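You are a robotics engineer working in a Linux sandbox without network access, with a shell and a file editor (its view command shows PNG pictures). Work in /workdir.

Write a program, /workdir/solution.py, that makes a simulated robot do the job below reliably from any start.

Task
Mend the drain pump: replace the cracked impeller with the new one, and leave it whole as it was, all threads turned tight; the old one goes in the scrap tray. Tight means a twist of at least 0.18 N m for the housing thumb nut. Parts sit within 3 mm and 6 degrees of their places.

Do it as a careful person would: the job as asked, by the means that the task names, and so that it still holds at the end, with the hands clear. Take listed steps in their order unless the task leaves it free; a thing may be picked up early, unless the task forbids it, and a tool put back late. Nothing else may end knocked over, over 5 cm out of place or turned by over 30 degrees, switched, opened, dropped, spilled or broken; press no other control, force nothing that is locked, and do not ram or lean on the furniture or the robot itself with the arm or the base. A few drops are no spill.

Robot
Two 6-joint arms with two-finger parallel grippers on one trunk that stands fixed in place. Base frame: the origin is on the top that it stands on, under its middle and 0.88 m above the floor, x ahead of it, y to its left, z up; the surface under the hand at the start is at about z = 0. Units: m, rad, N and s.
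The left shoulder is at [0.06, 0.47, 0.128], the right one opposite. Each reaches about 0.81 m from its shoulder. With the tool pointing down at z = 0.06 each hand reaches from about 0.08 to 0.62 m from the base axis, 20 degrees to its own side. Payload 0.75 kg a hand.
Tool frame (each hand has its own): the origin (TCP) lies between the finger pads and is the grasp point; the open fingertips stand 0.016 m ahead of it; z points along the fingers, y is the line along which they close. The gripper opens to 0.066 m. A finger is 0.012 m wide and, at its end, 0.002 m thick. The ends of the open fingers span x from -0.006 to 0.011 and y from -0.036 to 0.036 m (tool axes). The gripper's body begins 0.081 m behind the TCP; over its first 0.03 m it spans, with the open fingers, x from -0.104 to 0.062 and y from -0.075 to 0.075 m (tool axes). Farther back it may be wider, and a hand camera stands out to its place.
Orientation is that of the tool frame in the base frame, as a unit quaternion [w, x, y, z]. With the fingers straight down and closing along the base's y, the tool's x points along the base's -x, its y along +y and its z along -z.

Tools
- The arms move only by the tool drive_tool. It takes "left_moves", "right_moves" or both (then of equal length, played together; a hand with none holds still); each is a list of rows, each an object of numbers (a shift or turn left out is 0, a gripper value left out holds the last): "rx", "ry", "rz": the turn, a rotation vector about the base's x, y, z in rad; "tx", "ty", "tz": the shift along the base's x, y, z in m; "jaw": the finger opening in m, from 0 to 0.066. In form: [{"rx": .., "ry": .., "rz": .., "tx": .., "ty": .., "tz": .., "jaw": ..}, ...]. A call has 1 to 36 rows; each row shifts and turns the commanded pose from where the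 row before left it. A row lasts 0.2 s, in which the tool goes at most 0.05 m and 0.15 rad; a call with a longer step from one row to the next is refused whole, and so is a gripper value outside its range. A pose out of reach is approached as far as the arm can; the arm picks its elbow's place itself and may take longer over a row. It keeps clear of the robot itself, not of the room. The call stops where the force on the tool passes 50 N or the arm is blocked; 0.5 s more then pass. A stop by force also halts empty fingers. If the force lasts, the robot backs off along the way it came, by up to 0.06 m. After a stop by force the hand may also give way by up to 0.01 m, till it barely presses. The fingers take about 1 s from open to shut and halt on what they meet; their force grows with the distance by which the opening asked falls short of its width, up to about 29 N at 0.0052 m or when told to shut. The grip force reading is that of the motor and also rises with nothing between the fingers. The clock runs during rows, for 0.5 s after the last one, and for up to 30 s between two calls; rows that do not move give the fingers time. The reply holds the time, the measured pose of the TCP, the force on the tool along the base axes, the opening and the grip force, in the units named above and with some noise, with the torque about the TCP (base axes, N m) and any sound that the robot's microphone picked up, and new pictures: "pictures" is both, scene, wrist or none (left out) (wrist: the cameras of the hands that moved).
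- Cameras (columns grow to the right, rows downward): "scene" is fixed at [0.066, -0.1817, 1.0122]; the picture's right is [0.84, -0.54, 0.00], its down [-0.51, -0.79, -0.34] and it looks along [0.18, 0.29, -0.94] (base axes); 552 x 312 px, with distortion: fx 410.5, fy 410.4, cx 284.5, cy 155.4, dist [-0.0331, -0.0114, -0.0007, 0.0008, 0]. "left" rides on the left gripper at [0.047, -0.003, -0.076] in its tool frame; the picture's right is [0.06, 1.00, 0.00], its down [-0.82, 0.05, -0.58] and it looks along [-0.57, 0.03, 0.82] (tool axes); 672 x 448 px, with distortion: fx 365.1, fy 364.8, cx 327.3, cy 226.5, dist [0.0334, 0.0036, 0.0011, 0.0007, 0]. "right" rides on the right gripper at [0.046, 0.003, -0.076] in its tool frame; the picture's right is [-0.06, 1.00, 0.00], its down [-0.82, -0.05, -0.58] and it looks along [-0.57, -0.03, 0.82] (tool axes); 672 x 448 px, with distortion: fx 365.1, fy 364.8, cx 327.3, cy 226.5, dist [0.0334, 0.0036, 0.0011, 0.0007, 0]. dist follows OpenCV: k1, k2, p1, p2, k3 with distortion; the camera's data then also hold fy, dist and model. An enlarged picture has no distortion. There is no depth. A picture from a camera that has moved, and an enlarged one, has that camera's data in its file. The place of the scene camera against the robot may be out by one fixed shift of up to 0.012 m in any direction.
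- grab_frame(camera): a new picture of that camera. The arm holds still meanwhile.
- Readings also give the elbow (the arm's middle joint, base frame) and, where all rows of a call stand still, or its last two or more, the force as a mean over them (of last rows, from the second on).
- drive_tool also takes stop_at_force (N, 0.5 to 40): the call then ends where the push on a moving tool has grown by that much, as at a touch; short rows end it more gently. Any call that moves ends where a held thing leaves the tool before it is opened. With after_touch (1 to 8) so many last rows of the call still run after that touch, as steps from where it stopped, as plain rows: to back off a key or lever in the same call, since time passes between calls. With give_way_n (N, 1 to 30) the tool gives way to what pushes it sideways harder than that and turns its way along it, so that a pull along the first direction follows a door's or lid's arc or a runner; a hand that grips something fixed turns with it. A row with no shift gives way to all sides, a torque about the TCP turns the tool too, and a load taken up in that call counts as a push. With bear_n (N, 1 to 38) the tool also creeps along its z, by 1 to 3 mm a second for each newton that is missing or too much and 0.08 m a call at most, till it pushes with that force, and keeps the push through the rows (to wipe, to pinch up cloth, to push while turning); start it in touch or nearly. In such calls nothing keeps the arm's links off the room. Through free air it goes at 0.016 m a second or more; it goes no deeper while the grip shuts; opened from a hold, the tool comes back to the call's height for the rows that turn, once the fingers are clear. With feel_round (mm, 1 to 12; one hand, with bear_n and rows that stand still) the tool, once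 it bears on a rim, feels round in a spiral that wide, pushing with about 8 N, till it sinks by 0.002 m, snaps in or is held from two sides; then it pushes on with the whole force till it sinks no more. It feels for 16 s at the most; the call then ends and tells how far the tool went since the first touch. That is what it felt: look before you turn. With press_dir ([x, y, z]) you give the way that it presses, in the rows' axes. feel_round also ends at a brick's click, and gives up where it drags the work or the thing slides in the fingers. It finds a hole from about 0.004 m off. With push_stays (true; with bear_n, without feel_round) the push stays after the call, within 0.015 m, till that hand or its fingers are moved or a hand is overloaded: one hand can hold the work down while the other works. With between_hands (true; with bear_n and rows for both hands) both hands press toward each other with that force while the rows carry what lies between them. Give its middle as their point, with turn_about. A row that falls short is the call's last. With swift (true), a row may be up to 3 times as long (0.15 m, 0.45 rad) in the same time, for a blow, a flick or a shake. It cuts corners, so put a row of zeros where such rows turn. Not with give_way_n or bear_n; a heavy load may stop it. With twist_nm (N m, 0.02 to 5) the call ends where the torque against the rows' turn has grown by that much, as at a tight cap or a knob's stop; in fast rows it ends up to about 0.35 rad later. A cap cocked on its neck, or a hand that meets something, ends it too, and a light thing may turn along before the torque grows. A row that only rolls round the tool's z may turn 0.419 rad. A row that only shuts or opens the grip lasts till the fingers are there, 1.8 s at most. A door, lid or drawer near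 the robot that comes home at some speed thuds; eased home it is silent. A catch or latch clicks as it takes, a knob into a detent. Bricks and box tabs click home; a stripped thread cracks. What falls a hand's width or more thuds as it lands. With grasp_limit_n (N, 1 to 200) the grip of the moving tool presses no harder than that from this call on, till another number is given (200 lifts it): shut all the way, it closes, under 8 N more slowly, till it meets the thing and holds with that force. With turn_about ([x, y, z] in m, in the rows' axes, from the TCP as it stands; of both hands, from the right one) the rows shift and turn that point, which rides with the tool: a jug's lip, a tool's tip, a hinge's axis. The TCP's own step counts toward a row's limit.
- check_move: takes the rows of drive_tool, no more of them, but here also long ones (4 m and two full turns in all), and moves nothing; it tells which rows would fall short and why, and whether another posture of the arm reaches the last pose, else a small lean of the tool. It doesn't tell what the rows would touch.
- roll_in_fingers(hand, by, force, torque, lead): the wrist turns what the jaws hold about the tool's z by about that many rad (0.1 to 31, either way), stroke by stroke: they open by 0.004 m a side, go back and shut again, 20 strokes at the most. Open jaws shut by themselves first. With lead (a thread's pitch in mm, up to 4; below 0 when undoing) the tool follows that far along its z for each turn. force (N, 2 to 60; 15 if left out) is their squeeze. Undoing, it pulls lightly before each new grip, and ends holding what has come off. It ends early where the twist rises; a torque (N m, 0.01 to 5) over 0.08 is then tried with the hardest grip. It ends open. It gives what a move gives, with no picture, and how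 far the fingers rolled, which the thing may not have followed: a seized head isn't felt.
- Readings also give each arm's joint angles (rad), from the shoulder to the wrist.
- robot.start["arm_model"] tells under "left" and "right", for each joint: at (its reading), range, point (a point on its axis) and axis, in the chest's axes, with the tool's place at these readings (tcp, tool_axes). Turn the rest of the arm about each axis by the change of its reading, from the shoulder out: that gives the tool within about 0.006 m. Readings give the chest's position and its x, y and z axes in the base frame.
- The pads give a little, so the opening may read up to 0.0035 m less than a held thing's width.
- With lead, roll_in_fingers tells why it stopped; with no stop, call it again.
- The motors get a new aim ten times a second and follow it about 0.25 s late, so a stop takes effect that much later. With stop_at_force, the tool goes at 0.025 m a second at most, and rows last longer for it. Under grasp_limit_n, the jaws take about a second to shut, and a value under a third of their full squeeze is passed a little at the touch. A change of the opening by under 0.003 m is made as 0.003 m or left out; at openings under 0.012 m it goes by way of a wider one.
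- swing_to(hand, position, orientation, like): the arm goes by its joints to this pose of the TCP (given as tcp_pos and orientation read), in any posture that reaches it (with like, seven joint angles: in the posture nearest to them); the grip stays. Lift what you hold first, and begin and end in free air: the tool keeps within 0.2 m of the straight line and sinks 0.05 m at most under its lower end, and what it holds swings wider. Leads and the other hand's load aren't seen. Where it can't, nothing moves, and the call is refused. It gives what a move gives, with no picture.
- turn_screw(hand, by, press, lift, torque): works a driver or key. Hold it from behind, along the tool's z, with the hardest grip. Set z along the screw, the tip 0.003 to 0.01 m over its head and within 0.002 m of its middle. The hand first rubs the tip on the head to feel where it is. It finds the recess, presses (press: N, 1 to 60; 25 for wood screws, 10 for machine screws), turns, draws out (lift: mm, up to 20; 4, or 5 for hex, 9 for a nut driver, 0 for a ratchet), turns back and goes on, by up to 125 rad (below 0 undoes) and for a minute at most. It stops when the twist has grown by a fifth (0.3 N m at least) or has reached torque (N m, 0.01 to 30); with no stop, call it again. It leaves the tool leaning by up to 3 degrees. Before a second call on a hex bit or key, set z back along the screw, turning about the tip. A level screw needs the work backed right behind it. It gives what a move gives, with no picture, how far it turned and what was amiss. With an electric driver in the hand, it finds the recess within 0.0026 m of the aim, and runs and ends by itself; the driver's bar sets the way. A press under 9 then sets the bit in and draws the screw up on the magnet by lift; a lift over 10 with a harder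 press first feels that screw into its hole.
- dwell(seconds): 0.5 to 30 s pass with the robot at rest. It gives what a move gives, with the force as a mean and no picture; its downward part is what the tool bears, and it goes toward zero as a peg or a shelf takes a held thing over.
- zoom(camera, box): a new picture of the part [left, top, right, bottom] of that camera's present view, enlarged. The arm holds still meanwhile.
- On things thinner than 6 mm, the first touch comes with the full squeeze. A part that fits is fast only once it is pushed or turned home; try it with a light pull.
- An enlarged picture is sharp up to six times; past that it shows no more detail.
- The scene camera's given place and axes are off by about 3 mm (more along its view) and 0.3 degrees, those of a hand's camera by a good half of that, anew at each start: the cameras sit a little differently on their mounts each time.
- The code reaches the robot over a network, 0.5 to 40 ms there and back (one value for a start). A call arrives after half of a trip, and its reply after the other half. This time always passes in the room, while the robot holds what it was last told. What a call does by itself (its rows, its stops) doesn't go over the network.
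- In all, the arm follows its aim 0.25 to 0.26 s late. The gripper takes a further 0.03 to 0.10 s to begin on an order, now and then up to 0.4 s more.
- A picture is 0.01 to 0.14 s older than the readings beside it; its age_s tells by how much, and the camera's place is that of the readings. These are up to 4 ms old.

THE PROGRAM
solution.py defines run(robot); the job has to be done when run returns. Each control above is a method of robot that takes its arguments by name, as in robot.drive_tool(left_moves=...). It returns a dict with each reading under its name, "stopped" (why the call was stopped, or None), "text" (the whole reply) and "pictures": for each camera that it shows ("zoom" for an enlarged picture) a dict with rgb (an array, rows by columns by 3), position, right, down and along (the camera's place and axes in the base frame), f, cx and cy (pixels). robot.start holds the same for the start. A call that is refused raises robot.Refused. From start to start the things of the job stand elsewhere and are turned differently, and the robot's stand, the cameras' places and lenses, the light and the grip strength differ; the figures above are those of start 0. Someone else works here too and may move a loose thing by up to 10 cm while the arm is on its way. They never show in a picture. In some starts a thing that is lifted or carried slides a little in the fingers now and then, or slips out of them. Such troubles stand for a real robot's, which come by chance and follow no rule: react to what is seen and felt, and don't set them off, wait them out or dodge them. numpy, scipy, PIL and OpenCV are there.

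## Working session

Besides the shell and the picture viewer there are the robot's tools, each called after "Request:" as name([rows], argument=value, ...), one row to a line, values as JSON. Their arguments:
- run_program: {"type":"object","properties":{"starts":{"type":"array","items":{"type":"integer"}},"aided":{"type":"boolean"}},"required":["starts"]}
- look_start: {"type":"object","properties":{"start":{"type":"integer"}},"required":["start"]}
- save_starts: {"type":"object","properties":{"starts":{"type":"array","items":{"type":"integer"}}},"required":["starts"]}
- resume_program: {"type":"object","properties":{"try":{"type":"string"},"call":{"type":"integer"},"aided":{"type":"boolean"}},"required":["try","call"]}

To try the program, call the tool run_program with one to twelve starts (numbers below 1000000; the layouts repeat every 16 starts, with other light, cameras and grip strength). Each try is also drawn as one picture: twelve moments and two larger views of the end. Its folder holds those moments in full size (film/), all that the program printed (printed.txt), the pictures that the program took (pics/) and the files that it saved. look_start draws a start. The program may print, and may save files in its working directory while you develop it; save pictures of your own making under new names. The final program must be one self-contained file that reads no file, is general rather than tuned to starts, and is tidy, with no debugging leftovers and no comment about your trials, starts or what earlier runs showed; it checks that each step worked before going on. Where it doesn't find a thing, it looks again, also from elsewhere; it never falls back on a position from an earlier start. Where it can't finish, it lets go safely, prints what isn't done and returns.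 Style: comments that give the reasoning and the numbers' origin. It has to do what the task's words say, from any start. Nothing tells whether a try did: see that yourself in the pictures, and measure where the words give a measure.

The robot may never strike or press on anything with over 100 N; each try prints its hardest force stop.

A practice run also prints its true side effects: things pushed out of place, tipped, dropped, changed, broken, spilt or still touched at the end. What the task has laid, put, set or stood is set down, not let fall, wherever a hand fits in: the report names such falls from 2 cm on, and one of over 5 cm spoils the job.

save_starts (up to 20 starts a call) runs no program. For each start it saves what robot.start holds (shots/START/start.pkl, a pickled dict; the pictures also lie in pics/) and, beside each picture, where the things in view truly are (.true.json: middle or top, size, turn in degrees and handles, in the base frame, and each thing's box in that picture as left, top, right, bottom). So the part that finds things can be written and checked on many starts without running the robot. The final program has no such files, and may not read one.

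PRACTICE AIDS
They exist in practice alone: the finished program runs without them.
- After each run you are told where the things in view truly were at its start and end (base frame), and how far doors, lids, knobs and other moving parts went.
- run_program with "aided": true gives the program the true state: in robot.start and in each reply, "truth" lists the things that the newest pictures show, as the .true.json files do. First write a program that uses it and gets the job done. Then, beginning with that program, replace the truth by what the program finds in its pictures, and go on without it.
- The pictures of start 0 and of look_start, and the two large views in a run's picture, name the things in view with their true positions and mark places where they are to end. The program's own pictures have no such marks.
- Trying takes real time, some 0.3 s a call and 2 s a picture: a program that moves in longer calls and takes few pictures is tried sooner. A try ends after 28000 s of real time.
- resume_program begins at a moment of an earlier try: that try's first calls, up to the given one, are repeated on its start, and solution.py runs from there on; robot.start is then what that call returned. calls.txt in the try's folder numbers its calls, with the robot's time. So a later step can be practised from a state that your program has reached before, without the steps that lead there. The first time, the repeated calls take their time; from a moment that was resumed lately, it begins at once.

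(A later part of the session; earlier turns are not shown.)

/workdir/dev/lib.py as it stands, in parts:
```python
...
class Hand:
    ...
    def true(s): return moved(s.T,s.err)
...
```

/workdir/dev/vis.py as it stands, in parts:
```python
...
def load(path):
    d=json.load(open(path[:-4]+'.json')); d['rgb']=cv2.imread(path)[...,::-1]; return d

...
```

```bash
cd /workdir && ls && ls dev runs && cat dev/vis.py
```

```text
dev
mont.py
pics
runs
shots
solution.py
start0
tab.py
dev:
__pycache__
arm.py
fing.pkl
fing.py
fing2.py
fing3.py
fit0.py
idp.py
lib.py
par.pkl
vis.py

runs:
002_start1
003_start0
004_start0
005_start0
005_start3
007_start0
008_start5
009_start0
010_start0
011_start0
012_start0
import numpy as np, cv2, json
from scipy.spatial.transform import Rotation as Rot
from scipy.optimize import least_squares
def pose(R=None,p=(0,0,0)):
    T=np.eye(4)
    if R is not None: T[:3,:3]=R
    T[:3,3]=p; return T
def rot(v): return cv2.Rodrigues(np.asarray(v,float))[0]
def rotvec(R): return Rot.from_matrix(R[:3,:3]).as_rotvec()
inv=np.linalg.inv
def apply(T,P): return np.asarray(P)@T[:3,:3].T+T[:3,3]
class View:
    def __init__(s,pic):
        s.K=np.array([[pic['f'],0,pic['cx']],[0,pic.get('fy',pic['f']),pic['cy']],[0,0,1.]])
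        rgb=np.ascontiguousarray(pic['rgb'])
        if pic.get('dist') is not None: rgb=cv2.remap(rgb,*cv2.initUndistortRectifyMap(s.K,np.array(pic['dist'],float),None,s.K,rgb.shape[1::-1],cv2.CV_32FC1),cv2.INTER_CUBIC,borderMode=cv2.BORDER_REPLICATE)
        s.rgb=rgb
        R=np.array([pic['right'],pic['down'],pic['along']],float).T
        u,_,v=np.linalg.svd(R)
        s.T=pose(u@v,pic['position'])
        s.f=pic['f']
        s.img=cv2.GaussianBlur(np.sqrt(rgb.astype(np.float32)+4)*16,(0,0),0.7)
    def px(s,Pc):
        Pc=np.asarray(Pc)
        return (Pc[...,:2]/Pc[...,2:])*s.K[[0,1],[0,1]]+s.K[:2,2]
    def ray(s,uv):
        uv=np.asarray(uv,float)
        d=(uv-s.K[:2,2])/s.K[[0,1],[0,1]]
        return np.concatenate([d,np.ones(d.shape[:-1]+(1,))],-1)
def load(path):
    d=json.load(open(path[:-4]+'.json')); d['rgb']=cv2.imread(path)[...,::-1]; return d

class Cyl:
    """Cylinder along z of its frame T."""
    def __init__(s,r,z0,z1,T=None,edges='tbs',solid=True,tag=''):
        s.r,s.z0,s.z1,s.T,s.kinds,s.solid,s.tag=r,z0,z1,np.eye(4) if T is None else T,edges,solid,tag
        s.Ti=inv(s.T)
    def edges(s,eye,step):
        e=apply(s.Ti,eye); P=[];D=[];N=[]
        n=max(14,int(2*np.pi*round(s.r/.004+.3)*.004/step)); a=np.arange(n)*2*np.pi/n
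        c=np.c_[np.cos(a),np.sin(a),0*a]; t=np.c_[-np.sin(a),np.cos(a),0*a]
        for k,z in (('t',s.z1),('b',s.z0)):
            if k in s.kinds: P.append(c*s.r+[0,0,z]);D.append(t);N+=[s.tag+k]*n
        if 's' in s.kinds:
            d=np.hypot(e[0],e[1]); h=np.arccos(min(1,s.r/d)); m=max(2,int(round((s.z1-s.z0)/.004+.3)*.004/step))
            z=s.z0+(s.z1-s.z0)*(np.arange(m)+.5)/m
            if d>1.2*s.r:
              for b in np.arctan2(e[1],e[0])+np.array([h,-h]):
                P.append(np.c_[s.r*np.cos(b)+0*z,s.r*np.sin(b)+0*z,z]);D.append(np.tile([0,0,1.],(m,1)));N+=[s.tag+'s']*m
        if not P: return np.zeros((0,3)),np.zeros((0,3)),[]
        return apply(s.T,np.vstack(P)),np.vstack(D)@s.T[:3,:3].T,N
    def hides(s,P,eye,eps=0.0003):
        if not s.solid: return np.zeros(len(P),bool)
        p=apply(s.Ti,P); d=apply(s.Ti,eye)-p
        a=d[:,0]**2+d[:,1]**2+1e-15; b=p[:,0]*d[:,0]+p[:,1]*d[:,1]; c=p[:,0]**2+p[:,1]**2-(s.r-eps)**2
        q=b*b-a*c; w=np.sqrt(np.maximum(q,0))
        dz=np.where(abs(d[:,2])<1e-9,1e-9,d[:,2])
        u=(s.z0+eps-p[:,2])/dz; v=(s.z1-eps-p[:,2])/dz
        return (q>0)&(np.maximum(np.maximum((-b-w)/a,np.minimum(u,v)),0)<np.minimum((-b+w)/a,np.maximum(u,v)))
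class Box:
    def __init__(s,lo,hi,bevel=0,edges='tbs',tag='',crease=False):
        s.lo,s.hi,s.bevel,s.kinds,s.tag,s.crease=np.array(lo,float),np.array(hi,float),bevel,edges,tag,crease
    def edges(s,eye,step):
        P=[];D=[];N=[]; E=np.eye(3)
        mid=(s.lo+s.hi)/2; half=(s.hi-s.lo)/2-s.bevel
        for i in range(3):
            j,k=(i+1)%3,(i+2)%3
            m=max(2,int(round(2*half[i]/.008+.3)*.008/step)); t=((np.arange(m)+.5)/m*2-1)*half[i]
            for a in(-1,1):
                for b in(-1,1):
                    o=a*E[j]+b*E[k]
                    kind='s' if i==2 else 't' if o[2]>0 else 'b'
                    c=mid+o*half; v=eye-c
                    front=int(a*v[j]>0)+int(b*v[k]>0)
                    if kind not in s.kinds or front==0 or (front==2 and not s.crease): continue
                    n=np.cross(v,E[i]); n*=np.sign(n@o)/np.linalg.norm(n)
                    if front==2: n=o*.707
                    P.append(c+n*s.bevel+t[:,None]*E[i]);D.append(np.tile(E[i],(m,1)));N+=[s.tag+kind]*m
        if not P: return np.zeros((0,3)),np.zeros((0,3)),[]
        return np.vstack(P),np.vstack(D),N
    def hides(s,P,eye,eps=0.0003):
        d=eye-P; d=np.where(abs(d)<1e-9,1e-9,d); e=eps+.4*s.bevel
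        u=(s.lo+e-P)/d; v=(s.hi-e-P)/d
        return np.maximum(np.minimum(u,v).max(1),0)<np.maximum(u,v).min(1)
def outline(model,eye,step=0.002,cull=True):
    e=[m.edges(eye,step) for m in model]
    P=np.vstack([x[0] for x in e]);D=np.vstack([x[1] for x in e]);N=np.array(sum([x[2] for x in e],[]))
    ok=np.ones(len(P),bool)
    if cull:
        for m in model: ok&=~m.hides(P,eye)
    return P,D,N,ok
def normals(v,C,P,D):
    Pc=apply(C,P); uv=v.px(Pc); t=v.px(Pc+1e-4*D@C[:3,:3].T)-uv
    t/=np.linalg.norm(t,axis=1,keepdims=True)+1e-12
    return Pc,uv,np.c_[-t[:,1],t[:,0]]
def profiles(v,uv,n,rng,st=0.5):
    s=np.arange(-rng-1,rng+1+1e-6,st); t=np.c_[n[:,1],-n[:,0]]; acc=0
    for k in(-1.5,0,1.5):
        q=(uv[:,None]+s[None,:,None]*n[:,None]+k*t[:,None]).astype(np.float32)
        acc=acc+cv2.remap(v.img,q[...,0],q[...,1],cv2.INTER_LINEAR,borderMode=cv2.BORDER_REPLICATE)
    g=np.linalg.norm(acc[:,2:]-acc[:,:-2],axis=2)/(3*2*st*1.732)
    return s[1:-1],g
def peaks(v,uv,n,rng,thr=2.0):
    s,g=profiles(v,uv,n,rng)
    pk=(g[:,1:-1]>=g[:,2:])&(g[:,1:-1]>g[:,:-2])&(g[:,1:-1]>thr)
    sc=np.where(pk,np.sqrt(g[:,1:-1])*np.exp(-.5*(s[1:-1]/(.7*rng))**2),0)
    i=sc.argmax(1)+1; r=np.arange(len(g))
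    a,b,c=g[r,i-1],g[r,i],g[r,i+1]
    off=s[i]+(s[1]-s[0])*np.clip(.5*(a-c)/(a-2*b+c-1e-9),-.5,.5)
    return off,np.where(sc.max(1)>0,b,0)
def inside(v,uv):
    h,w=v.rgb.shape[:2]
    ok=(uv[:,0]>14)&(uv[:,0]<w-16)&(uv[:,1]>8)&(uv[:,1]<h-9)
    if hasattr(v,'mask'):
        i=np.clip(uv,0,[w-1,h-1]).astype(int); ok&=v.mask[i[:,1],i[:,0]]==0
    return ok
def refine(v,model,C,ranges=(12,8,6,4,3,2,2)):
    for rng in ranges:
        P,D,N,ok=outline(model,inv(C)[:3,3]); Pc,uv,n=normals(v,C,P,D); ok&=inside(v,uv)
        P,uv,n=P[ok],uv[ok],n[ok]
        off,g=peaks(v,uv,n,rng); q=uv+off[:,None]*n; w0=g/(g+6)
        for it in range(5):
            Pc=apply(C,P); r=((q-v.px(Pc))*n).sum(1)
            Jt=np.c_[n,-(n*Pc[:,:2]).sum(1)/Pc[:,2]]*v.f/Pc[:,2:]
            J=np.c_[Jt,np.cross(Pc-C[:3,3],Jt)]
            w=w0/(1+(r/(rng*.25))**2)
            x=np.linalg.solve((J.T*w)@J+np.diag([1e3]*3+[10]*3),(J.T*w)@r)
            C=pose(rot(x[3:])@C[:3,:3],C[:3,3]+x[:3])
    return C,np.mean((abs(r)<1)&(g>0))
def draw(v,model,C,sc=2,step=0.002,im=None,col=(0,255,0)):
    if im is None: im=cv2.resize(v.rgb[...,::-1],None,fx=sc,fy=sc,interpolation=cv2.INTER_CUBIC)
    P,D,N,ok=outline(model,inv(C)[:3,3],step); uv=v.px(apply(C,P)); ok&=inside(v,uv)
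    for u in uv[ok]: cv2.circle(im,tuple(np.round(((u+.5)*sc-.5)*16).astype(int)),16,col,-1,cv2.LINE_AA,4)
    return im
```

```bash
cd /workdir && cat dev/lib.py && cat dev/fit0.py && cat solution.py && cat tab.py mont.py
```

```text
from vis import *
import pickle,time
np.set_printoptions(suppress=True,linewidth=200)
DOWN=np.diag([-1.,1,-1])
def down(yaw=0,pitch=0): return rot([0,0,np.radians(yaw)])@rot([0,np.radians(pitch),0])@DOWN
def twist(A,B): return np.r_[B[:3,3]-A[:3,3],rotvec(B[:3,:3]@A[:3,:3].T)]
def moved(A,x): return pose(rot(x[3:])@A[:3,:3],A[:3,3]+x[:3])
def show(x): return f'{(x[:3]*1000).round(1)}mm {np.degrees(x[3:]).round(1)}d'
def shift(x,y,z): return pose(None,[x,y,z])
def log(*a):
    with open('log.txt','a') as f: print(*a,file=f)
O=pose(rot([0,-np.pi/2,0]),[0,-.0185,.019])
MOTOR=[Box([-.055,-.075,-.082],[.055,.075,-.064],.002,edges='ts',tag='base'),Box([-.038,-.058,-.007],[.038,.058,0],.002,tag='plate'),
       Box([-.026,-.034,-.068],[.054,.034,-.025],edges='')]
HOUSING=[Cyl(.031,0,.036,tag='body'),Cyl(.016,.036,.054,edges='bs',tag='neck'),Cyl(.016,.05,.062,edges='t',tag='rim'),Cyl(.013,.05,.062,edges='t',solid=False,tag='bore'),
       Cyl(.017,.055,.057,edges='s',tag='bead'),Box([-.01,-.057,0],[.01,.057,.007],.0003,tag='ear',crease=True),
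       Cyl(.01,.03,.063,O,edges='s',tag='out'),Cyl(.01,0,.071,O,edges='t',tag='oend'),Cyl(.0075,.06,.071,O,edges='t',solid=False,tag='obore')]
def NUT(T=None): return [Cyl(.0127,.004,.014,T,tag='nut'),Cyl(.0031,.01,.014,T,edges='t',solid=False,tag='hole'),Cyl(.008,0,.005,T,edges='')]
PUMP=MOTOR+HOUSING+NUT(shift(0,.047,.007))+NUT(shift(0,-.047,.007))
def finger_lines(w):
    return [((np.array(a)+[0,w/2,0])*[1,s,1],(np.array(b)+[0,w/2,0])*[1,s,1]) for s in(-1,1) for a,b in
      (([-.0006,0,.0163],[-.0173,.0046,-.03]),([-.0006,-.0001,.0163],[.0091,-.0001,.0163]),([.0091,.0025,.0163],[.0186,.0218,-.03]))]
def finger_mask(v,mount,w):
    m=np.zeros(v.rgb.shape[:2],np.uint8)
    for s in(-1,1):
        P=np.array([[-.0006,0,.0163],[.0091,0,.0163],[.0091,.0025,.0163],[.0227,.03,-.05],[.03,.06,-.06],[-.03,.06,-.075],[-.0335,.009,-.075]])
        uv=v.px(apply(inv(mount),(P+[0,w/2,0])*[1,s,1]))
        cv2.fillPoly(m,[uv.round().astype(np.int32)],1)
    v.mask=cv2.dilate(m,np.ones((9,9)))
def calibrate(v,mount,w):
    t=np.linspace(.08,.92,16)[:,None]; L=finger_lines(w)
    P=np.vstack([a+t*(b-a) for a,b in L]);D=np.vstack([0*t+(b-a)/np.linalg.norm(b-a) for a,b in L])
    def score(x):
        Pc,uv,n=normals(v,inv(moved(mount,x)),P,D); return np.minimum(peaks(v,uv,n,2)[1],25).mean()
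    x=max((np.array([a,b,c,0,0,0])/1000 for a in np.arange(-4,4.1,1) for b in np.arange(-4,4.1,.8) for c in(-4,-2,0,2,4)),key=score)
    for rng in(8,4,2):
        Pc,uv,n=normals(v,inv(moved(mount,x)),P,D); off,g=peaks(v,uv,n,rng); q=uv+off[:,None]*n
        o=least_squares(lambda x:np.r_[((q-v.px(apply(inv(moved(mount,x)),P)))*n).sum(1)*(g>6),x*[300,300,300,300,300,300]],x,loss='soft_l1',f_scale=.5,x_scale=1e-3);x=o.x
    log('calib',show(x),np.median(abs(o.fun)))
    return moved(mount,x)
from fit0 import coarse
def fit(v,model,C,n=4):
    rs=np.random.RandomState(0); out=[refine(v,model,C)]
    for i in range(n):
        c=max(out,key=lambda o:o[1])[0]
        out.append(refine(v,model,pose(rot(rs.randn(3)*.025)@c[:3,:3],c[:3,3]*(1+rs.randn()*.01)),(8,6,4,3,2,2)))
    return max(out,key=lambda o:o[1])
JO=[0,1,3,4,5,6]
class Hand:
    def __init__(s,robot,h):
        s.robot,s.h=robot,h; s.take(robot.start); s.model=robot.start['arm_model'][h]
        s.hi=np.array([4,2,0,1,-6,4])/1000; s.lo=np.array([-4,-19,-13,-1,-7,-4])/1000
        s.qc=s.q+(s.hi+s.lo)/2; s.qc=s.ik(pose(DOWN,s.fk(s.qc)[0][:3,3]),s.qc)
        s.err=np.zeros(6)
        v=View(robot.start['pictures'][h]); s.nominal=inv(s.T)@v.T; s.mount=calibrate(v,s.nominal,s.width)
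    def __getstate__(s): return {k:v for k,v in s.__dict__.items() if k not in('robot','r')}
    def take(s,r):
        h=s.h; q=r[h+'_orientation']; s.r=r
        s.T=pose(Rot.from_quat([*q[1:],q[0]]).as_matrix(),r[h+'_tcp_pos'])
        s.q=np.array(r[h+'_joint angles'])[JO]; s.w=np.r_[r[h+'_ft_force'],r[h+'_wrist_torque']]
        s.width=r[h+'_gripper_width']; s.grip=r[h+'_grasp_force']
        return r
    def fk(s,q):
        m=s.model; A=np.eye(4); ax=[];pt=[]
        for i,qi in zip(JO,q):
            a=np.array(m['axis'][i]);a/=np.linalg.norm(a);p=np.array(m['point'][i])
            ax.append(A[:3,:3]@a);pt.append(apply(A,p)); R=rot(a*(qi-m['at'][i])); A=A@pose(R,p-R@p)
        T=A@pose(Rot.from_matrix(np.array(m['tool_axes']).T).as_matrix(),m['tcp'])
        return shift(0,0,.128)@T,np.array([np.r_[np.cross(a,T[:3,3]-p),a] for a,p in zip(ax,pt)]).T
    def true(s): return moved(s.T,s.err)
    def rows(s,A,B,lin=.03,ang=.12,ease=True):
        x=twist(A,B); n=int(max(1,np.ceil(np.linalg.norm(x[:3])/lin),np.ceil(np.linalg.norm(x[3:])/ang)))
        f=[1]*(n-1)+([.6,.3,.1] if ease and (np.linalg.norm(x[:3])>.004 or np.linalg.norm(x[3:])>.03) else [1])
        return [dict(zip(['tx','ty','tz','rx','ry','rz'],map(float,x*k/n))) for k in f]
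    def drive(s,rows,**k):
        while len(rows)>36: s.take(s.robot.drive_tool(**{s.h+'_moves':rows[:30]})); rows=rows[30:]
        r=s.take(s.robot.drive_tool(**{s.h+'_moves':rows},**k))
        if r['stopped']: log('STOPPED',r['stopped'])
        return r
    def ik(s,G,q):
        for i in range(40):
            T,J=s.fk(q); d=np.linalg.solve(J,twist(T,G)); q=q+d*min(1,.3/(abs(d).max()+1e-12))
            if abs(d).max()<1e-6: break
        return q
    def to(s,qc,**k):
        rows=s.rows(s.fk(s.qc)[0],s.fk(qc)[0],**k); s.qc=qc; return rows
    def go(s,target,jaw=None,rest=0,lin=.03,ang=.12,only=None,**k):
        x=twist(s.true(),target); T,J=s.fk(s.q)
        if only is None:
            q1=s.ik(moved(T,x),s.q); d0=np.linalg.solve(J,x); d1=np.linalg.solve(s.fk(q1)[1],x)
        else:
            ax=[0,1,2,5] if 1 in only else [0,1,5]
            d0=np.zeros(6); d0[only]=np.linalg.solve(J[np.ix_(ax,only)],x[ax]); d1=d0; q1=s.q+d0
        mid=(s.hi+s.lo)/2; half=(s.hi-s.lo)/2
        l0=mid+half*np.clip(d0/.002,-1,1); l1=mid+half*np.clip(d1/.002,-1,1)
        rows=s.to(s.q+l0,ease=False)+s.to(q1+l1,lin=lin,ang=ang)+[{} for _ in range(rest)]
        if jaw is not None: rows[0]['jaw']=jaw
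        r=s.drive(rows,**k); res=q1-s.q
        log(s.h,'t',r['time'],'go',only,show(x),'res',show(twist(s.true(),target)),'lag',((s.qc-s.q)*1000).round(),'F',s.w)
        g=np.array([.2,.15,.15,.4,.4,.2])*np.clip(res,-.006,.006)*((abs(d1)>.004)|(half<.002)); s.hi=s.hi+g;s.lo=s.lo+g
        return r
    def view(s,box=None):
        r=s.robot.grab_frame(camera=s.h) if box is None else s.robot.zoom(camera=s.h,box=[int(b) for b in box])
        v=View(r['pictures'][s.h if box is None else 'zoom']); finger_mask(v,s.mount,s.width); s.truth={}
        for t in r.get('truth',[]): s.truth.setdefault(t['name'],[]).append(t)
        v.T=s.true()@s.mount
        return v
    def locate(s,W,model,wide=False):
        v=s.view(); C=inv(v.T)@W
        if wide: C=coarse(v,model,C)
        C,sc=fit(v,model,C); T=W@inv(C)@inv(s.mount); s.err=twist(s.T,T); v.T=T@s.mount
        log(s.h,'locate',round(sc,2),'err',show(s.err))
        save(v,model,C); s.v=v
        return sc
    def servo(s,target,W,model,tol=.0006,n=6):
        for i in range(n):
            x=twist(s.true(),target); fine=np.linalg.norm(x[:2])<.004 and np.linalg.norm(x[3:])<.02 and abs(x[2])<.005
            s.go(target,only=None if not fine else [1,3,4,5] if abs(x[2])>.0015 else [3,4,5]); s.locate(W,model); x=twist(s.true(),target); log('   off',show(x))
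            if np.linalg.norm(x[:2])<tol and abs(x[2])<.0015 and np.linalg.norm(x[3:])<.02: break
N=[0]
def save(v,model,C):
    N[0]+=1; cv2.imwrite(f'fit{N[0]:03d}.jpg',draw(v,model,C,1)); pickle.dump((dict(rgb=v.rgb,K=v.K,T=v.T,mask=v.mask),C),open(f'fit{N[0]:03d}.pkl','wb'))
def restore(robot,run):
    L,R,*rest=pickle.load(open(f'/workdir/runs/{run}/state.pkl','rb')); L.robot=R.robot=robot
    return (L,R,*rest)
def snap(H,*names,box=None):
    v=H.view(box); N[0]+=1; cv2.imwrite(f'fit{N[0]:03d}.jpg',v.rgb[...,::-1]); pickle.dump((dict(rgb=v.rgb,K=v.K,T=v.T,mask=v.mask),None),open(f'fit{N[0]:03d}.pkl','wb'))
    o=[(n[-8:],t['centre'],t['yaw'],t['tilt']) for n in H.truth for t in H.truth[n] if any(k in n for k in names)]
    log('## snap',N[0],o); return o
from vis import *
import pickle,glob
par=dict(bx=.055,by=.075,bz=-.068,bb=.002,px=.038,py=.058,pz=-.006,pb=.001,rb=.031,hb=.036,hl=.033,rn=.015,rt=.015,ri=.0125,rbead=.016,zb=.056,ex=.010,ey=.057,ez=.007,oy=-.019,oz=.023,ro=.0095,roi=.0075,rob=.0105,xob=.066,ox=.071,rnut=.012,znut=.011,rh=.003,top=.062,ntop=.021)
def mk(p):
    class A:pass
    a=A();a.__dict__.update(p)
    O=pose(rot([0,-np.pi/2,0]),[0,a.oy,a.oz])
    m=[Box([-a.bx,-a.by,-.082],[a.bx,a.by,a.bz],a.bb,tag='base'),Box([-a.px,-a.py,a.pz],[a.px,a.py,0],a.pb,tag='plate'),
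       Box([-.026,-.034,-.068],[.054,.034,-.025],edges=''),
       Cyl(a.rb,0,a.hb,tag='body'),Cyl(a.rn,a.hb,.054,edges='bs',tag='neck'),Cyl(a.rt,.05,a.top,edges='t',tag='rim'),Cyl(a.ri,.05,a.top,edges='t',solid=False,tag='bore'),
       Cyl(a.rbead,a.zb-.001,a.zb+.001,edges='s',tag='bead'),
       Box([-a.ex,-a.ey,0],[a.ex,a.ey,a.ez],.0003,tag='ear',crease=True),
       Cyl(a.ro,.03,.063,O,edges='s',tag='out'),Cyl(a.ro,0,a.ox,O,edges='t',tag='oend'),Cyl(a.roi,.06,a.ox,O,edges='t',solid=False,tag='obore'),Cyl(a.rob,a.xob-.001,a.xob+.001,O,edges='s',tag='obead')]
    for y in(-.047,.047):
        T=pose(None,[0,y,0]); m+=[Cyl(a.rnut,a.znut,a.ntop,T,tag='nut'),Cyl(a.rh,.01,a.ntop,T,edges='t',solid=False,tag='hole'),Cyl(.007,.007,.012,T,edges='')]
    return m
def fmask(v):
    m=np.zeros((448,672),np.uint8)
    for poly in ([(0,0),(152,0),(240,262),(230,305),(0,240)],[(672,0),(565,0),(457,270),(463,320),(672,275)]):
        cv2.fillPoly(m,[np.array(poly)],1)
    v.mask=m[::-1,::-1]
def coarse(v,model,C):
    g=cv2.GaussianBlur(v.img,(0,0),1.2); gx=cv2.Sobel(g,-1,1,0)/8; gy=cv2.Sobel(g,-1,0,1)/8
    maps=[cv2.GaussianBlur(np.minimum(np.linalg.norm(gx*np.cos(a)+gy*np.sin(a),axis=2),12)-np.minimum(np.linalg.norm(-gx*np.sin(a)+gy*np.cos(a),axis=2),12),(0,0),1.5)*(v.mask==0) for a in np.arange(8)*np.pi/8]
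    maps=np.pad(np.array(maps),((0,0),(300,300),(300,300)))
    best=(-1e9,)
    P,D,N,ok=outline(model,inv(C)[:3,3],.004);P,D=P[ok],D[ok]
    for s in(.92,.96,1,1.04,1.08):
      for yaw in (-.06,0,.06):
        C2=pose(C[:3,:3]@rot([0,0,yaw]),C[:3,3]*s); Pc,uv,n=normals(v,C2,P,D)
        k=np.round(np.arctan2(n[:,1],n[:,0])/np.pi*8).astype(int)%8; u=np.round(uv).astype(int)+300
        acc=sum(maps[kk,y-60:y+61,x-60:x+61] for kk,(x,y) in zip(k,u) if 60<=x<1200 and 60<=y<980)
        i=np.unravel_index(acc.argmax(),acc.shape)
        if acc.max()>best[0]: best=(acc.max(),pose(None,np.r_[(np.array(i[::-1])-60)/v.f*C2[2,3],0])@C2)
    return best[1]
if __name__=='__main__':
    fs=sorted(glob.glob('../runs/004_start0/pics/*left.png'))[1:11]+[f'../runs/003_start0/pics/0{k}_left.png' for k in('07','08','09','10','12','14')]
    W=pose(None,[.25,.055,.094]); vs=[];Cs=[]
    for f in fs:
        v=View(load(f)); fmask(v); C=coarse(v,mk(par),inv(v.T)@W); C,sc=refine(v,mk(par),C); vs.append(v);Cs.append(C); print(f,sc)
    keys=[k for k in par if k not in('top','hl','zb','xob')]
    for outer,rng in enumerate((5,4,3,3,2,2,2)):
        obs=[]
        for i,v in enumerate(vs):
            Cs[i],sc=refine(v,mk(par),Cs[i],(rng,rng))
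        H=np.zeros((len(keys),)*2);b=np.zeros(len(keys))
        for v,C in zip(vs,Cs):
            eye=inv(C)[:3,3]
            P,D,N,ok=outline(mk(par),eye); Pc,uv,n=normals(v,C,P,D); ok&=inside(v,uv)
            off,g=peaks(v,uv,n,rng); w=ok*g/(g+6)/(1+(off/(rng*.3))**2)
            Jt=np.c_[n,-(n*Pc[:,:2]).sum(1)/Pc[:,2]]*v.f/Pc[:,2:]; J=np.c_[Jt,np.cross(Pc-C[:3,3],Jt)]
            A=[]
            for k in keys:
                P2=outline(mk({**par,k:par[k]+1e-7}),eye,cull=False)[0]
                A.append((((P2-P)/1e-7)@C[:3,:3].T*Jt).sum(1))
            A=np.array(A).T; M=np.linalg.solve((J.T*w)@J,J.T*w); A=A-J@(M@A); r=off-J@(M@off)
            H+=(A.T*w)@A;b+=(A.T*w)@r
        x=np.linalg.solve(H+np.eye(len(keys))*3e6,b)
        for k,d in zip(keys,x): par[k]+=d*1.3
    print({k:round(v*1000,2) for k,v in par.items()})
    ims=[]
    for f,v,C in zip(fs,vs,Cs):
        C,sc=refine(v,mk(par),C,(2,2)); Tc=W@inv(C); E=Tc@inv(v.T)
        tcp=v.T[:3,3]+v.T[:3,:3]@np.array([0,-.0054,.089])
        print(f[-12:],round(sc,2),'tcp',tcp.round(3),'err mm',((apply(E,tcp)-tcp)*1000).round(1),'deg',np.degrees(rotvec(E)).round(2))
        ims.append(draw(v,mk(par),C)[::-1,::-1][60:860,350:1050])
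    cv2.imwrite('../pics/m1.png',np.vstack([np.hstack([ims[1],ims[2]]),np.hstack([ims[4],ims[15]])]))
    pickle.dump(par,open('par.pkl','wb'))
import sys
sys.path.insert(0,'/workdir/dev')
from lib import *
def run(robot):
    L,R,W=restore(robot,'011_start0')
    for row in({'rz':.003},{'rz':.0004},{'rz':.0004},{'rz':.0014},{'tx':.001},{'tx':.0004},{'tx':.00014},{'tx':.00014},{'tx':.00004},{'tx':.00004}):
        T=R.T; R.drive([row]*36); log('##',row,show(twist(T,R.T)),(36*list(row.values())[0]*(57.3 if 'rz' in row else 1000)))
    e6=np.eye(6)[5]
    def roll(a,ang=.3): return L.to(L.qc+e6*a,ang=ang,ease=False)
    def extra(r): return [l for l in r['text'].split('\n') if not l.startswith(('right','chest','left','time','truth'))]
    A=np.radians(15)
    L.drive([{'jaw':.033}]+roll(np.radians(40)))
    n=0
    for i in range(20):
        L.drive([{'jaw':.018}]);o=[]
        for k in range(6):
            r=L.drive(roll(-2*A/6)); lag=(L.qc-L.q)*1000; o+=[(float(L.w[5]),int(lag[5]))]+extra(r)
        log('##',i,o,L.w)
        if L.w[5]>.15: n+=1; snap(L,'nut','motor')
        L.drive([{'jaw':.033}]+roll(2*A))
        if n>3: break
    pickle.dump((L,R,W),open('state.pkl','wb'))
import json,sys,glob
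for s in map(int,sys.argv[1:]):
    t=json.load(open(f'shots/{s}/pics/000_scene.true.json'))['things']
    print('---',s)
    for x in t:
        if any(k in x['name'] for k in ['pump','impeller','nut','scrap tray']):
            print('  ',x['name'].ljust(24),x.get('centre'),x.get('size'),x.get('yaw'),x.get('tilt'),x.get('foot_top_z'))
    print('   others',[(x['name'],x.get('centre')) for x in t if not any(k in x['name'] for k in ['pump','impeller','nut','scrap'])])
import sys,cv2,numpy as np,os
# usage: mont.py out cols scale [flip] files...
out,cols,sc=sys.argv[1],int(sys.argv[2]),float(sys.argv[3]); fs=sys.argv[4:]
flip=fs[0]=='flip'
if flip: fs=fs[1:]
ims=[]
for f in fs:
    i=cv2.imread(f)
    if flip: i=i[::-1,::-1].copy()
    i=cv2.resize(i,None,fx=sc,fy=sc,interpolation=cv2.INTER_AREA if sc<1 else cv2.INTER_CUBIC)
    cv2.putText(i,os.path.basename(f)[:-4],(3,14),0,0.45,(0,255,255),1)
    ims.append(i)
H=max(i.shape[0] for i in ims);W=max(i.shape[1] for i in ims)
rows=(len(ims)+cols-1)//cols
o=np.zeros((rows*H,cols*W,3),np.uint8)
for k,i in enumerate(ims): o[k//cols*H:k//cols*H+i.shape[0],k%cols*W:k%cols*W+i.shape[1]]=i
cv2.imwrite(out,o)
```

View /workdir/start0/pics/000_scene.png

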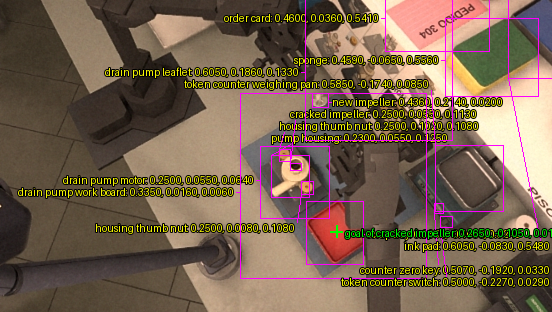

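```bash
cd /workdir && cat start0/pics/000_scene.true.json 2>/dev/null | head -c 100; python -c "
import json
t=json.load(open('shots/0/pics/000_scene.true.json'))
for x in t['things']: print(x)
print({k:v for k,v in t.items() if k!='things'})
"; ls runs/009_start0 runs/012_start0; ls pics; cat runs/009_start0/*.py 2>/dev/null | head -80
```

```text
{'name': 'pump housing', 'centre': [0.23, 0.055, 0.125], 'size': [0.114, 0.102, 0.062], 'yaw': -90.0, 'tilt': 0, 'foot_top_z': [0.094, 0.156], 'box': [271, 155, 309, 197]}
{'name': 'new impeller', 'centre': [0.436, 0.214, 0.02], 'size': [0.042, 0.042, 0.023], 'yaw': -155.0, 'tilt': 29, 'foot_top_z': [-0.004, 0.044], 'box': [312, 93, 328, 107]}
{'name': 'housing thumb nut', 'centre': [0.25, 0.102, 0.108], 'size': [0.025, 0.025, 0.014], 'yaw': -90.0, 'tilt': 0, 'foot_top_z': [0.101, 0.115], 'box': [279, 149, 290, 161]}
{'name': 'housing thumb nut', 'centre': [0.25, 0.008, 0.108], 'size': [0.025, 0.025, 0.014], 'yaw': -90.0, 'tilt': 0, 'foot_top_z': [0.101, 0.115], 'box': [301, 181, 313, 194]}
{'name': 'cracked impeller', 'centre': [0.25, 0.055, 0.113], 'size': [0.042, 0.042, 0.023], 'yaw': -90.0, 'tilt': 0, 'foot_top_z': [0.101, 0.124], 'box': [290, 163, 301, 170]}
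{'name': 'drainer scrap', 'top': [0.265, -0.105, 0.016], 'size': [0.114, 0.094], 'yaw': -90.0}
{'name': 'scrap tray', 'centre': [0.265, -0.105, 0.024], 'size': [0.12, 0.1, 0.025], 'yaw': -90.0, 'tilt': 0, 'foot_top_z': [0.012, 0.037], 'box': [306, 201, 363, 264]}
{'name': 'drain pump motor', 'centre': [0.25, 0.055, 0.064], 'size': [0.15, 0.11, 0.104], 'yaw': -90.0, 'tilt': 0, 'foot_top_z': [0.012, 0.116], 'box': [260, 146, 329, 218]}
{'name': 'sponge', 'centre': [0.459, -0.065, 0.556], 'corners': [[0.414, -0.094, 0.543], [0.503, -0.097, 0.557], [0.505, -0.037, 0.543], [0.416, -0.034, 0.543]], 'top_z': 0.572, 'box': [445, 18, 538, 96]}
{'name': 'drain pump work board', 'centre': [0.335, 0.016, 0.006], 'size': [0.38, 0.31, 0.012], 'yaw': -90.0, 'tilt': 0, 'foot_top_z': [0.0, 0.012], 'box': [240, 93, 426, 278]}
{'name': 'order card', 'centre': [0.46, 0.036, 0.541], 'size': [0.127, 0.076, 0.002], 'yaw': -180.0, 'tilt': 0, 'foot_top_z': [0.539, 0.543], 'box': [385, -11, 489, 51]}
{'name': 'drain pump leaflet', 'centre': [0.605, 0.186, 0.133], 'size': [0.42, 0.193, 0.265], 'yaw': -90.0, 'tilt': 0, 'foot_top_z': [0.0, 0.265], 'box': [305, -11, 452, 140]}
{'name': 'counter zero key', 'centre': [0.507, -0.192, 0.033], 'handles': [[0.504, -0.192, 0.033]], 'moves': 'slides', 'axis': [1.0, 0.0, 0.0], 'now': -0.0, 'shut_open': [0.0, 0.003], 'box': [434, 203, 443, 213]}
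{'name': 'token counter switch', 'centre': [0.5, -0.227, 0.029], 'handles': [[0.494, -0.227, 0.027]], 'moves': 'turns', 'axis': [0.0, 1.0, 0.0], 'pivot': [0.51, -0.227, 0.033], 'now': -0.0, 'shut_open': [0.0, 40.0], 'box': [440, 216, 452, 227]}
{'name': 'token counter weighing pan', 'centre': [0.585, -0.174, 0.085], 'moves': 'slides', 'axis': [0.0, 0.0, -1.0], 'now': 0.0, 'shut_open': [-0.002, 0.024], 'box': [435, 145, 503, 211]}
{'name': 'ink pad', 'centre': [0.605, -0.083, 0.548], 'size': [0.11, 0.144, 0.016], 'yaw': -88.0, 'tilt': 0, 'foot_top_z': [0.54, 0.556], 'box': [508, -9, 572, 78]}
{'time_s': 0.0}
runs/009_start0:
calls.txt
film
film.png
fit001.jpg
fit001.pkl
fit002.jpg
fit002.pkl
fit003.jpg
fit003.pkl
fit004.jpg
fit004.pkl
fit005.jpg
fit005.pkl
fit006.jpg
fit006.pkl
fit007.jpg
fit007.pkl
fit008.jpg
fit008.pkl
fit009.jpg
fit010.jpg
fit011.jpg
fit012.jpg
fit013.jpg
fit014.jpg
fit015.jpg
fit016.jpg
fit017.jpg
fit018.jpg
fit019.jpg
fit020.jpg
fit021.jpg
fit022.jpg
fit023.jpg
fit024.jpg
fit025.jpg
fit026.jpg
fit027.jpg
fit028.jpg
fit029.jpg
fit030.jpg
fit031.jpg
fit032.jpg
fit033.jpg
log.txt
pics
printed.txt
solution.py
state.pkl

runs/012_start0:
calls.txt
film
film.png
fit001.jpg
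fit001.pkl
fit002.jpg
fit002.pkl
fit003.jpg
fit003.pkl
fit004.jpg
fit004.pkl
log.txt
pics
printed.txt
solution.py
state.pkl
all_scene.png
m1.jpg
m1.png
m2.png
import sys
sys.path.insert(0,'/workdir/dev')
from lib import *
def run(robot):
    L=Hand(robot,'left');R=Hand(robot,'right')
    m=[t for t in robot.start['truth'] if t['name']=='drain pump motor'][0]
    W=pose(rot([0,0,np.radians(m['yaw']+90)]),np.array(m['centre'])+[0,0,.03])
    R.go(pose(down(),[0.2,-0.25,0.25]))
    def at(z): return W@pose(down(-90),[0,.047,z])@shift(-.002,0,-.016)
    L.go(at(.08)); L.locate(W,PUMP,True)
    L.go(at(.03),jaw=.040); L.locate(W,PUMP)
    L.servo(at(.013),W,PUMP)
    def nut():
        v=L.view(); N[0]+=1; cv2.imwrite(f'fit{N[0]:03d}.jpg',v.rgb[...,::-1]); return [(t['centre'],t['yaw'],t['tilt']) for t in L.truth['housing thumb nut'][:1]+L.truth['drain pump motor']]
    e6=np.eye(6)[5]
    def roll(a): return L.to(L.qc+e6*a,ang=.3,ease=False)
    A=np.radians(26)
    L.drive([{'jaw':.033}]+roll(-A)+[{}],grasp_limit_n=200)
    z=.013
    for i in range(70):
        r=L.drive([{'jaw':.018}]+roll(2*A)); log(i,r['time'],'w',L.width,L.grip,'F',L.w,'lag',((L.qc-L.q)*1000).round(),[k+str(r[k]) for k in r if 'sound' in k or 'hear' in k])
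        if i%3==2 or i<3:
            L.drive([{'jaw':.033}]+roll(-A)); n=nut(); log('   ',n)
            zn=n[0][0][2]-W[2,3]-.001
            if zn>z+.0025 :
                z=zn; L.go(at(z))
            if n[0][2]>3 or zn>.026: break
            L.drive(roll(-A))
        else: L.drive([{'jaw':.033}]+roll(-2*A))
    pickle.dump((L,R,W),open('state.pkl','wb'))
```

```bash
cd /workdir && python mont.py pics/m1.png 2 1 flip runs/009_start0/fit001.jpg runs/009_start0/fit002.jpg runs/009_start0/fit008.jpg runs/009_start0/fit033.jpg && python tab.py 0 1 2 3 4 5 6 7 8 9 10 11 12 13 14 15 | grep -E "^---|motor|new imp|scrap tray|board" | cut -c1-110
```

```text
--- 0
   new impeller             [0.436, 0.214, 0.02] [0.042, 0.042, 0.023] -155.0 29 [-0.004, 0.044]
   scrap tray               [0.265, -0.105, 0.024] [0.12, 0.1, 0.025] -90.0 0 [0.012, 0.037]
   drain pump motor         [0.25, 0.055, 0.064] [0.15, 0.11, 0.104] -90.0 0 [0.012, 0.116]
   drain pump work board    [0.335, 0.016, 0.006] [0.38, 0.31, 0.012] -90.0 0 [0.0, 0.012]
--- 1
   new impeller             [0.454, 0.19, 0.019] [0.042, 0.042, 0.023] 131.0 0 [0.007, 0.03]
   scrap tray               [0.266, -0.103, 0.02] [0.12, 0.1, 0.025] -92.0 0 [0.007, 0.032]
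   drain pump motor         [0.258, 0.057, 0.059] [0.15, 0.11, 0.104] -92.0 0 [0.007, 0.111]
   drain pump work board    [0.341, 0.014, 0.001] [0.38, 0.31, 0.012] -92.0 0 [-0.005, 0.007]
--- 2
   new impeller             [0.327, 0.081, 0.018] [0.042, 0.042, 0.023] -90.0 0 [0.006, 0.029]
   scrap tray               [0.244, -0.081, 0.019] [0.12, 0.1, 0.025] -90.0 0 [0.006, 0.031]
   drain pump motor         [0.23, 0.079, 0.058] [0.15, 0.11, 0.104] -90.0 0 [0.006, 0.11]
   drain pump work board    [0.315, 0.038, 0.0] [0.38, 0.31, 0.012] -90.0 0 [-0.006, 0.006]
--- 3
   new impeller             [0.28, 0.191, 0.019] [0.042, 0.042, 0.023] -46.0 0 [0.007, 0.03]
   scrap tray               [0.274, -0.089, 0.02] [0.12, 0.1, 0.025] -87.0 0 [0.007, 0.032]
   drain pump motor         [0.251, 0.07, 0.059] [0.15, 0.11, 0.104] -87.0 0 [0.007, 0.111]
   drain pump work board    [0.338, 0.035, 0.001] [0.38, 0.31, 0.012] -87.0 0 [-0.005, 0.007]
--- 4
   new impeller             [0.326, 0.091, 0.016] [0.042, 0.042, 0.023] -139.0 0 [0.005, 0.028]
   scrap tray               [0.23, -0.079, 0.017] [0.12, 0.1, 0.025] -90.0 0 [0.005, 0.03]
   drain pump motor         [0.216, 0.081, 0.057] [0.15, 0.11, 0.104] -90.0 0 [0.005, 0.109]
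   drain pump work board    [0.301, 0.041, -0.001] [0.38, 0.31, 0.012] -90.0 0 [-0.007, 0.005]
--- 5
   new impeller             [0.414, 0.139, 0.016] [0.042, 0.042, 0.023] 135.0 0 [0.005, 0.028]
   drain pump motor         [0.275, 0.01, 0.057] [0.15, 0.11, 0.104] -92.0 0 [0.005, 0.109]
   scrap tray               [0.285, -0.15, 0.017] [0.12, 0.1, 0.025] -92.0 0 [0.005, 0.03]
   drain pump work board    [0.359, -0.032, -0.001] [0.38, 0.31, 0.012] -92.0 0 [-0.007, 0.005]
--- 6
   new impeller             [0.425, 0.195, 0.017] [0.042, 0.042, 0.023] -103.0 0 [0.005, 0.028]
   drain pump motor         [0.273, 0.04, 0.057] [0.15, 0.11, 0.104] -87.0 0 [0.005, 0.109]
   scrap tray               [0.296, -0.119, 0.018] [0.12, 0.1, 0.025] -87.0 0 [0.005, 0.03]
   drain pump work board    [0.36, 0.004, -0.001] [0.38, 0.31, 0.012] -87.0 0 [-0.007, 0.005]
--- 7
   new impeller             [0.462, 0.13, 0.023] [0.042, 0.042, 0.023] 72.0 0 [0.012, 0.035]
   drain pump motor         [0.278, 0.002, 0.064] [0.15, 0.11, 0.104] -89.0 0 [0.012, 0.116]
   scrap tray               [0.297, -0.158, 0.024] [0.12, 0.1, 0.025] -89.0 0 [0.012, 0.037]
   drain pump work board    [0.364, -0.036, 0.006] [0.38, 0.31, 0.012] -89.0 0 [0.0, 0.012]
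--- 8
   new impeller             [0.448, 0.142, 0.02] [0.042, 0.042, 0.023] -83.0 0 [0.008, 0.031]
   scrap tray               [0.282, -0.152, 0.021] [0.12, 0.1, 0.025] -92.0 0 [0.008, 0.033]
   drain pump motor         [0.273, 0.008, 0.06] [0.15, 0.11, 0.104] -92.0 0 [0.008, 0.112]
   drain pump work board    [0.357, -0.035, 0.002] [0.38, 0.31, 0.012] -92.0 0 [-0.004, 0.008]
--- 9
   new impeller             [0.269, 0.194, 0.016] [0.042, 0.042, 0.023] 160.0 0 [0.005, 0.028]
--- 10
   new impeller             [0.272, 0.214, 0.017] [0.042, 0.042, 0.023] -141.0 29 [-0.007, 0.042]
   scrap tray               [0.251, -0.106, 0.022] [0.12, 0.1, 0.025] -88.0 0 [0.009, 0.034]
   drain pump motor         [0.231, 0.053, 0.061] [0.15, 0.11, 0.104] -88.0 0 [0.009, 0.113]
   drain pump work board    [0.317, 0.016, 0.003] [0.38, 0.31, 0.012] -88.0 0 [-0.003, 0.009]
--- 11
   new impeller             [0.323, 0.2, 0.015] [0.042, 0.042, 0.023] 55.0 0 [0.003, 0.026]
   scrap tray               [0.248, -0.093, 0.016] [0.12, 0.1, 0.025] -2.0 0 [0.003, 0.028]
   drain pump motor         [0.257, 0.053, 0.055] [0.15, 0.11, 0.104] -85.0 0 [0.003, 0.107]
   drain pump work board    [0.345, 0.02, -0.003] [0.38, 0.31, 0.012] -85.0 0 [-0.009, 0.003]
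--- 12
   new impeller             [0.444, 0.207, 0.004] [0.042, 0.042, 0.023] 71.0 0 [-0.007, 0.016]
   drain pump motor         [0.268, 0.044, 0.057] [0.15, 0.11, 0.104] -94.0 0 [0.005, 0.109]
   scrap tray               [0.271, -0.116, 0.017] [0.12, 0.1, 0.025] -94.0 0 [0.005, 0.03]
   drain pump work board    [0.35, -0.002, -0.001] [0.38, 0.31, 0.012] -94.0 0 [-0.007, 0.005]
--- 13
   new impeller             [0.385, 0.152, 0.019] [0.042, 0.042, 0.023] 73.0 0 [0.008, 0.031]
   drain pump motor         [0.249, 0.022, 0.06] [0.15, 0.11, 0.104] -95.0 0 [0.008, 0.112]
   scrap tray               [0.251, -0.139, 0.02] [0.12, 0.1, 0.025] -95.0 0 [0.008, 0.033]
   drain pump work board    [0.33, -0.025, 0.002] [0.38, 0.31, 0.012] -95.0 0 [-0.004, 0.008]
--- 14
   new impeller             [0.356, -0.007, 0.02] [0.042, 0.042, 0.023] 100.0 0 [0.008, 0.031]
   drain pump motor         [0.247, 0.031, 0.06] [0.15, 0.11, 0.104] -93.0 0 [0.008, 0.112]
   scrap tray               [0.252, -0.13, 0.021] [0.12, 0.1, 0.025] -93.0 0 [0.008, 0.033]
   drain pump work board    [0.329, -0.014, 0.002] [0.38, 0.31, 0.012] -93.0 0 [-0.004, 0.008]
--- 15
   new impeller             [0.364, 0.206, 0.016] [0.042, 0.042, 0.023] -132.0 0 [0.004, 0.027]
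   drain pump motor         [0.253, 0.131, 0.056] [0.15, 0.11, 0.104] -88.0 0 [0.004, 0.108]
```

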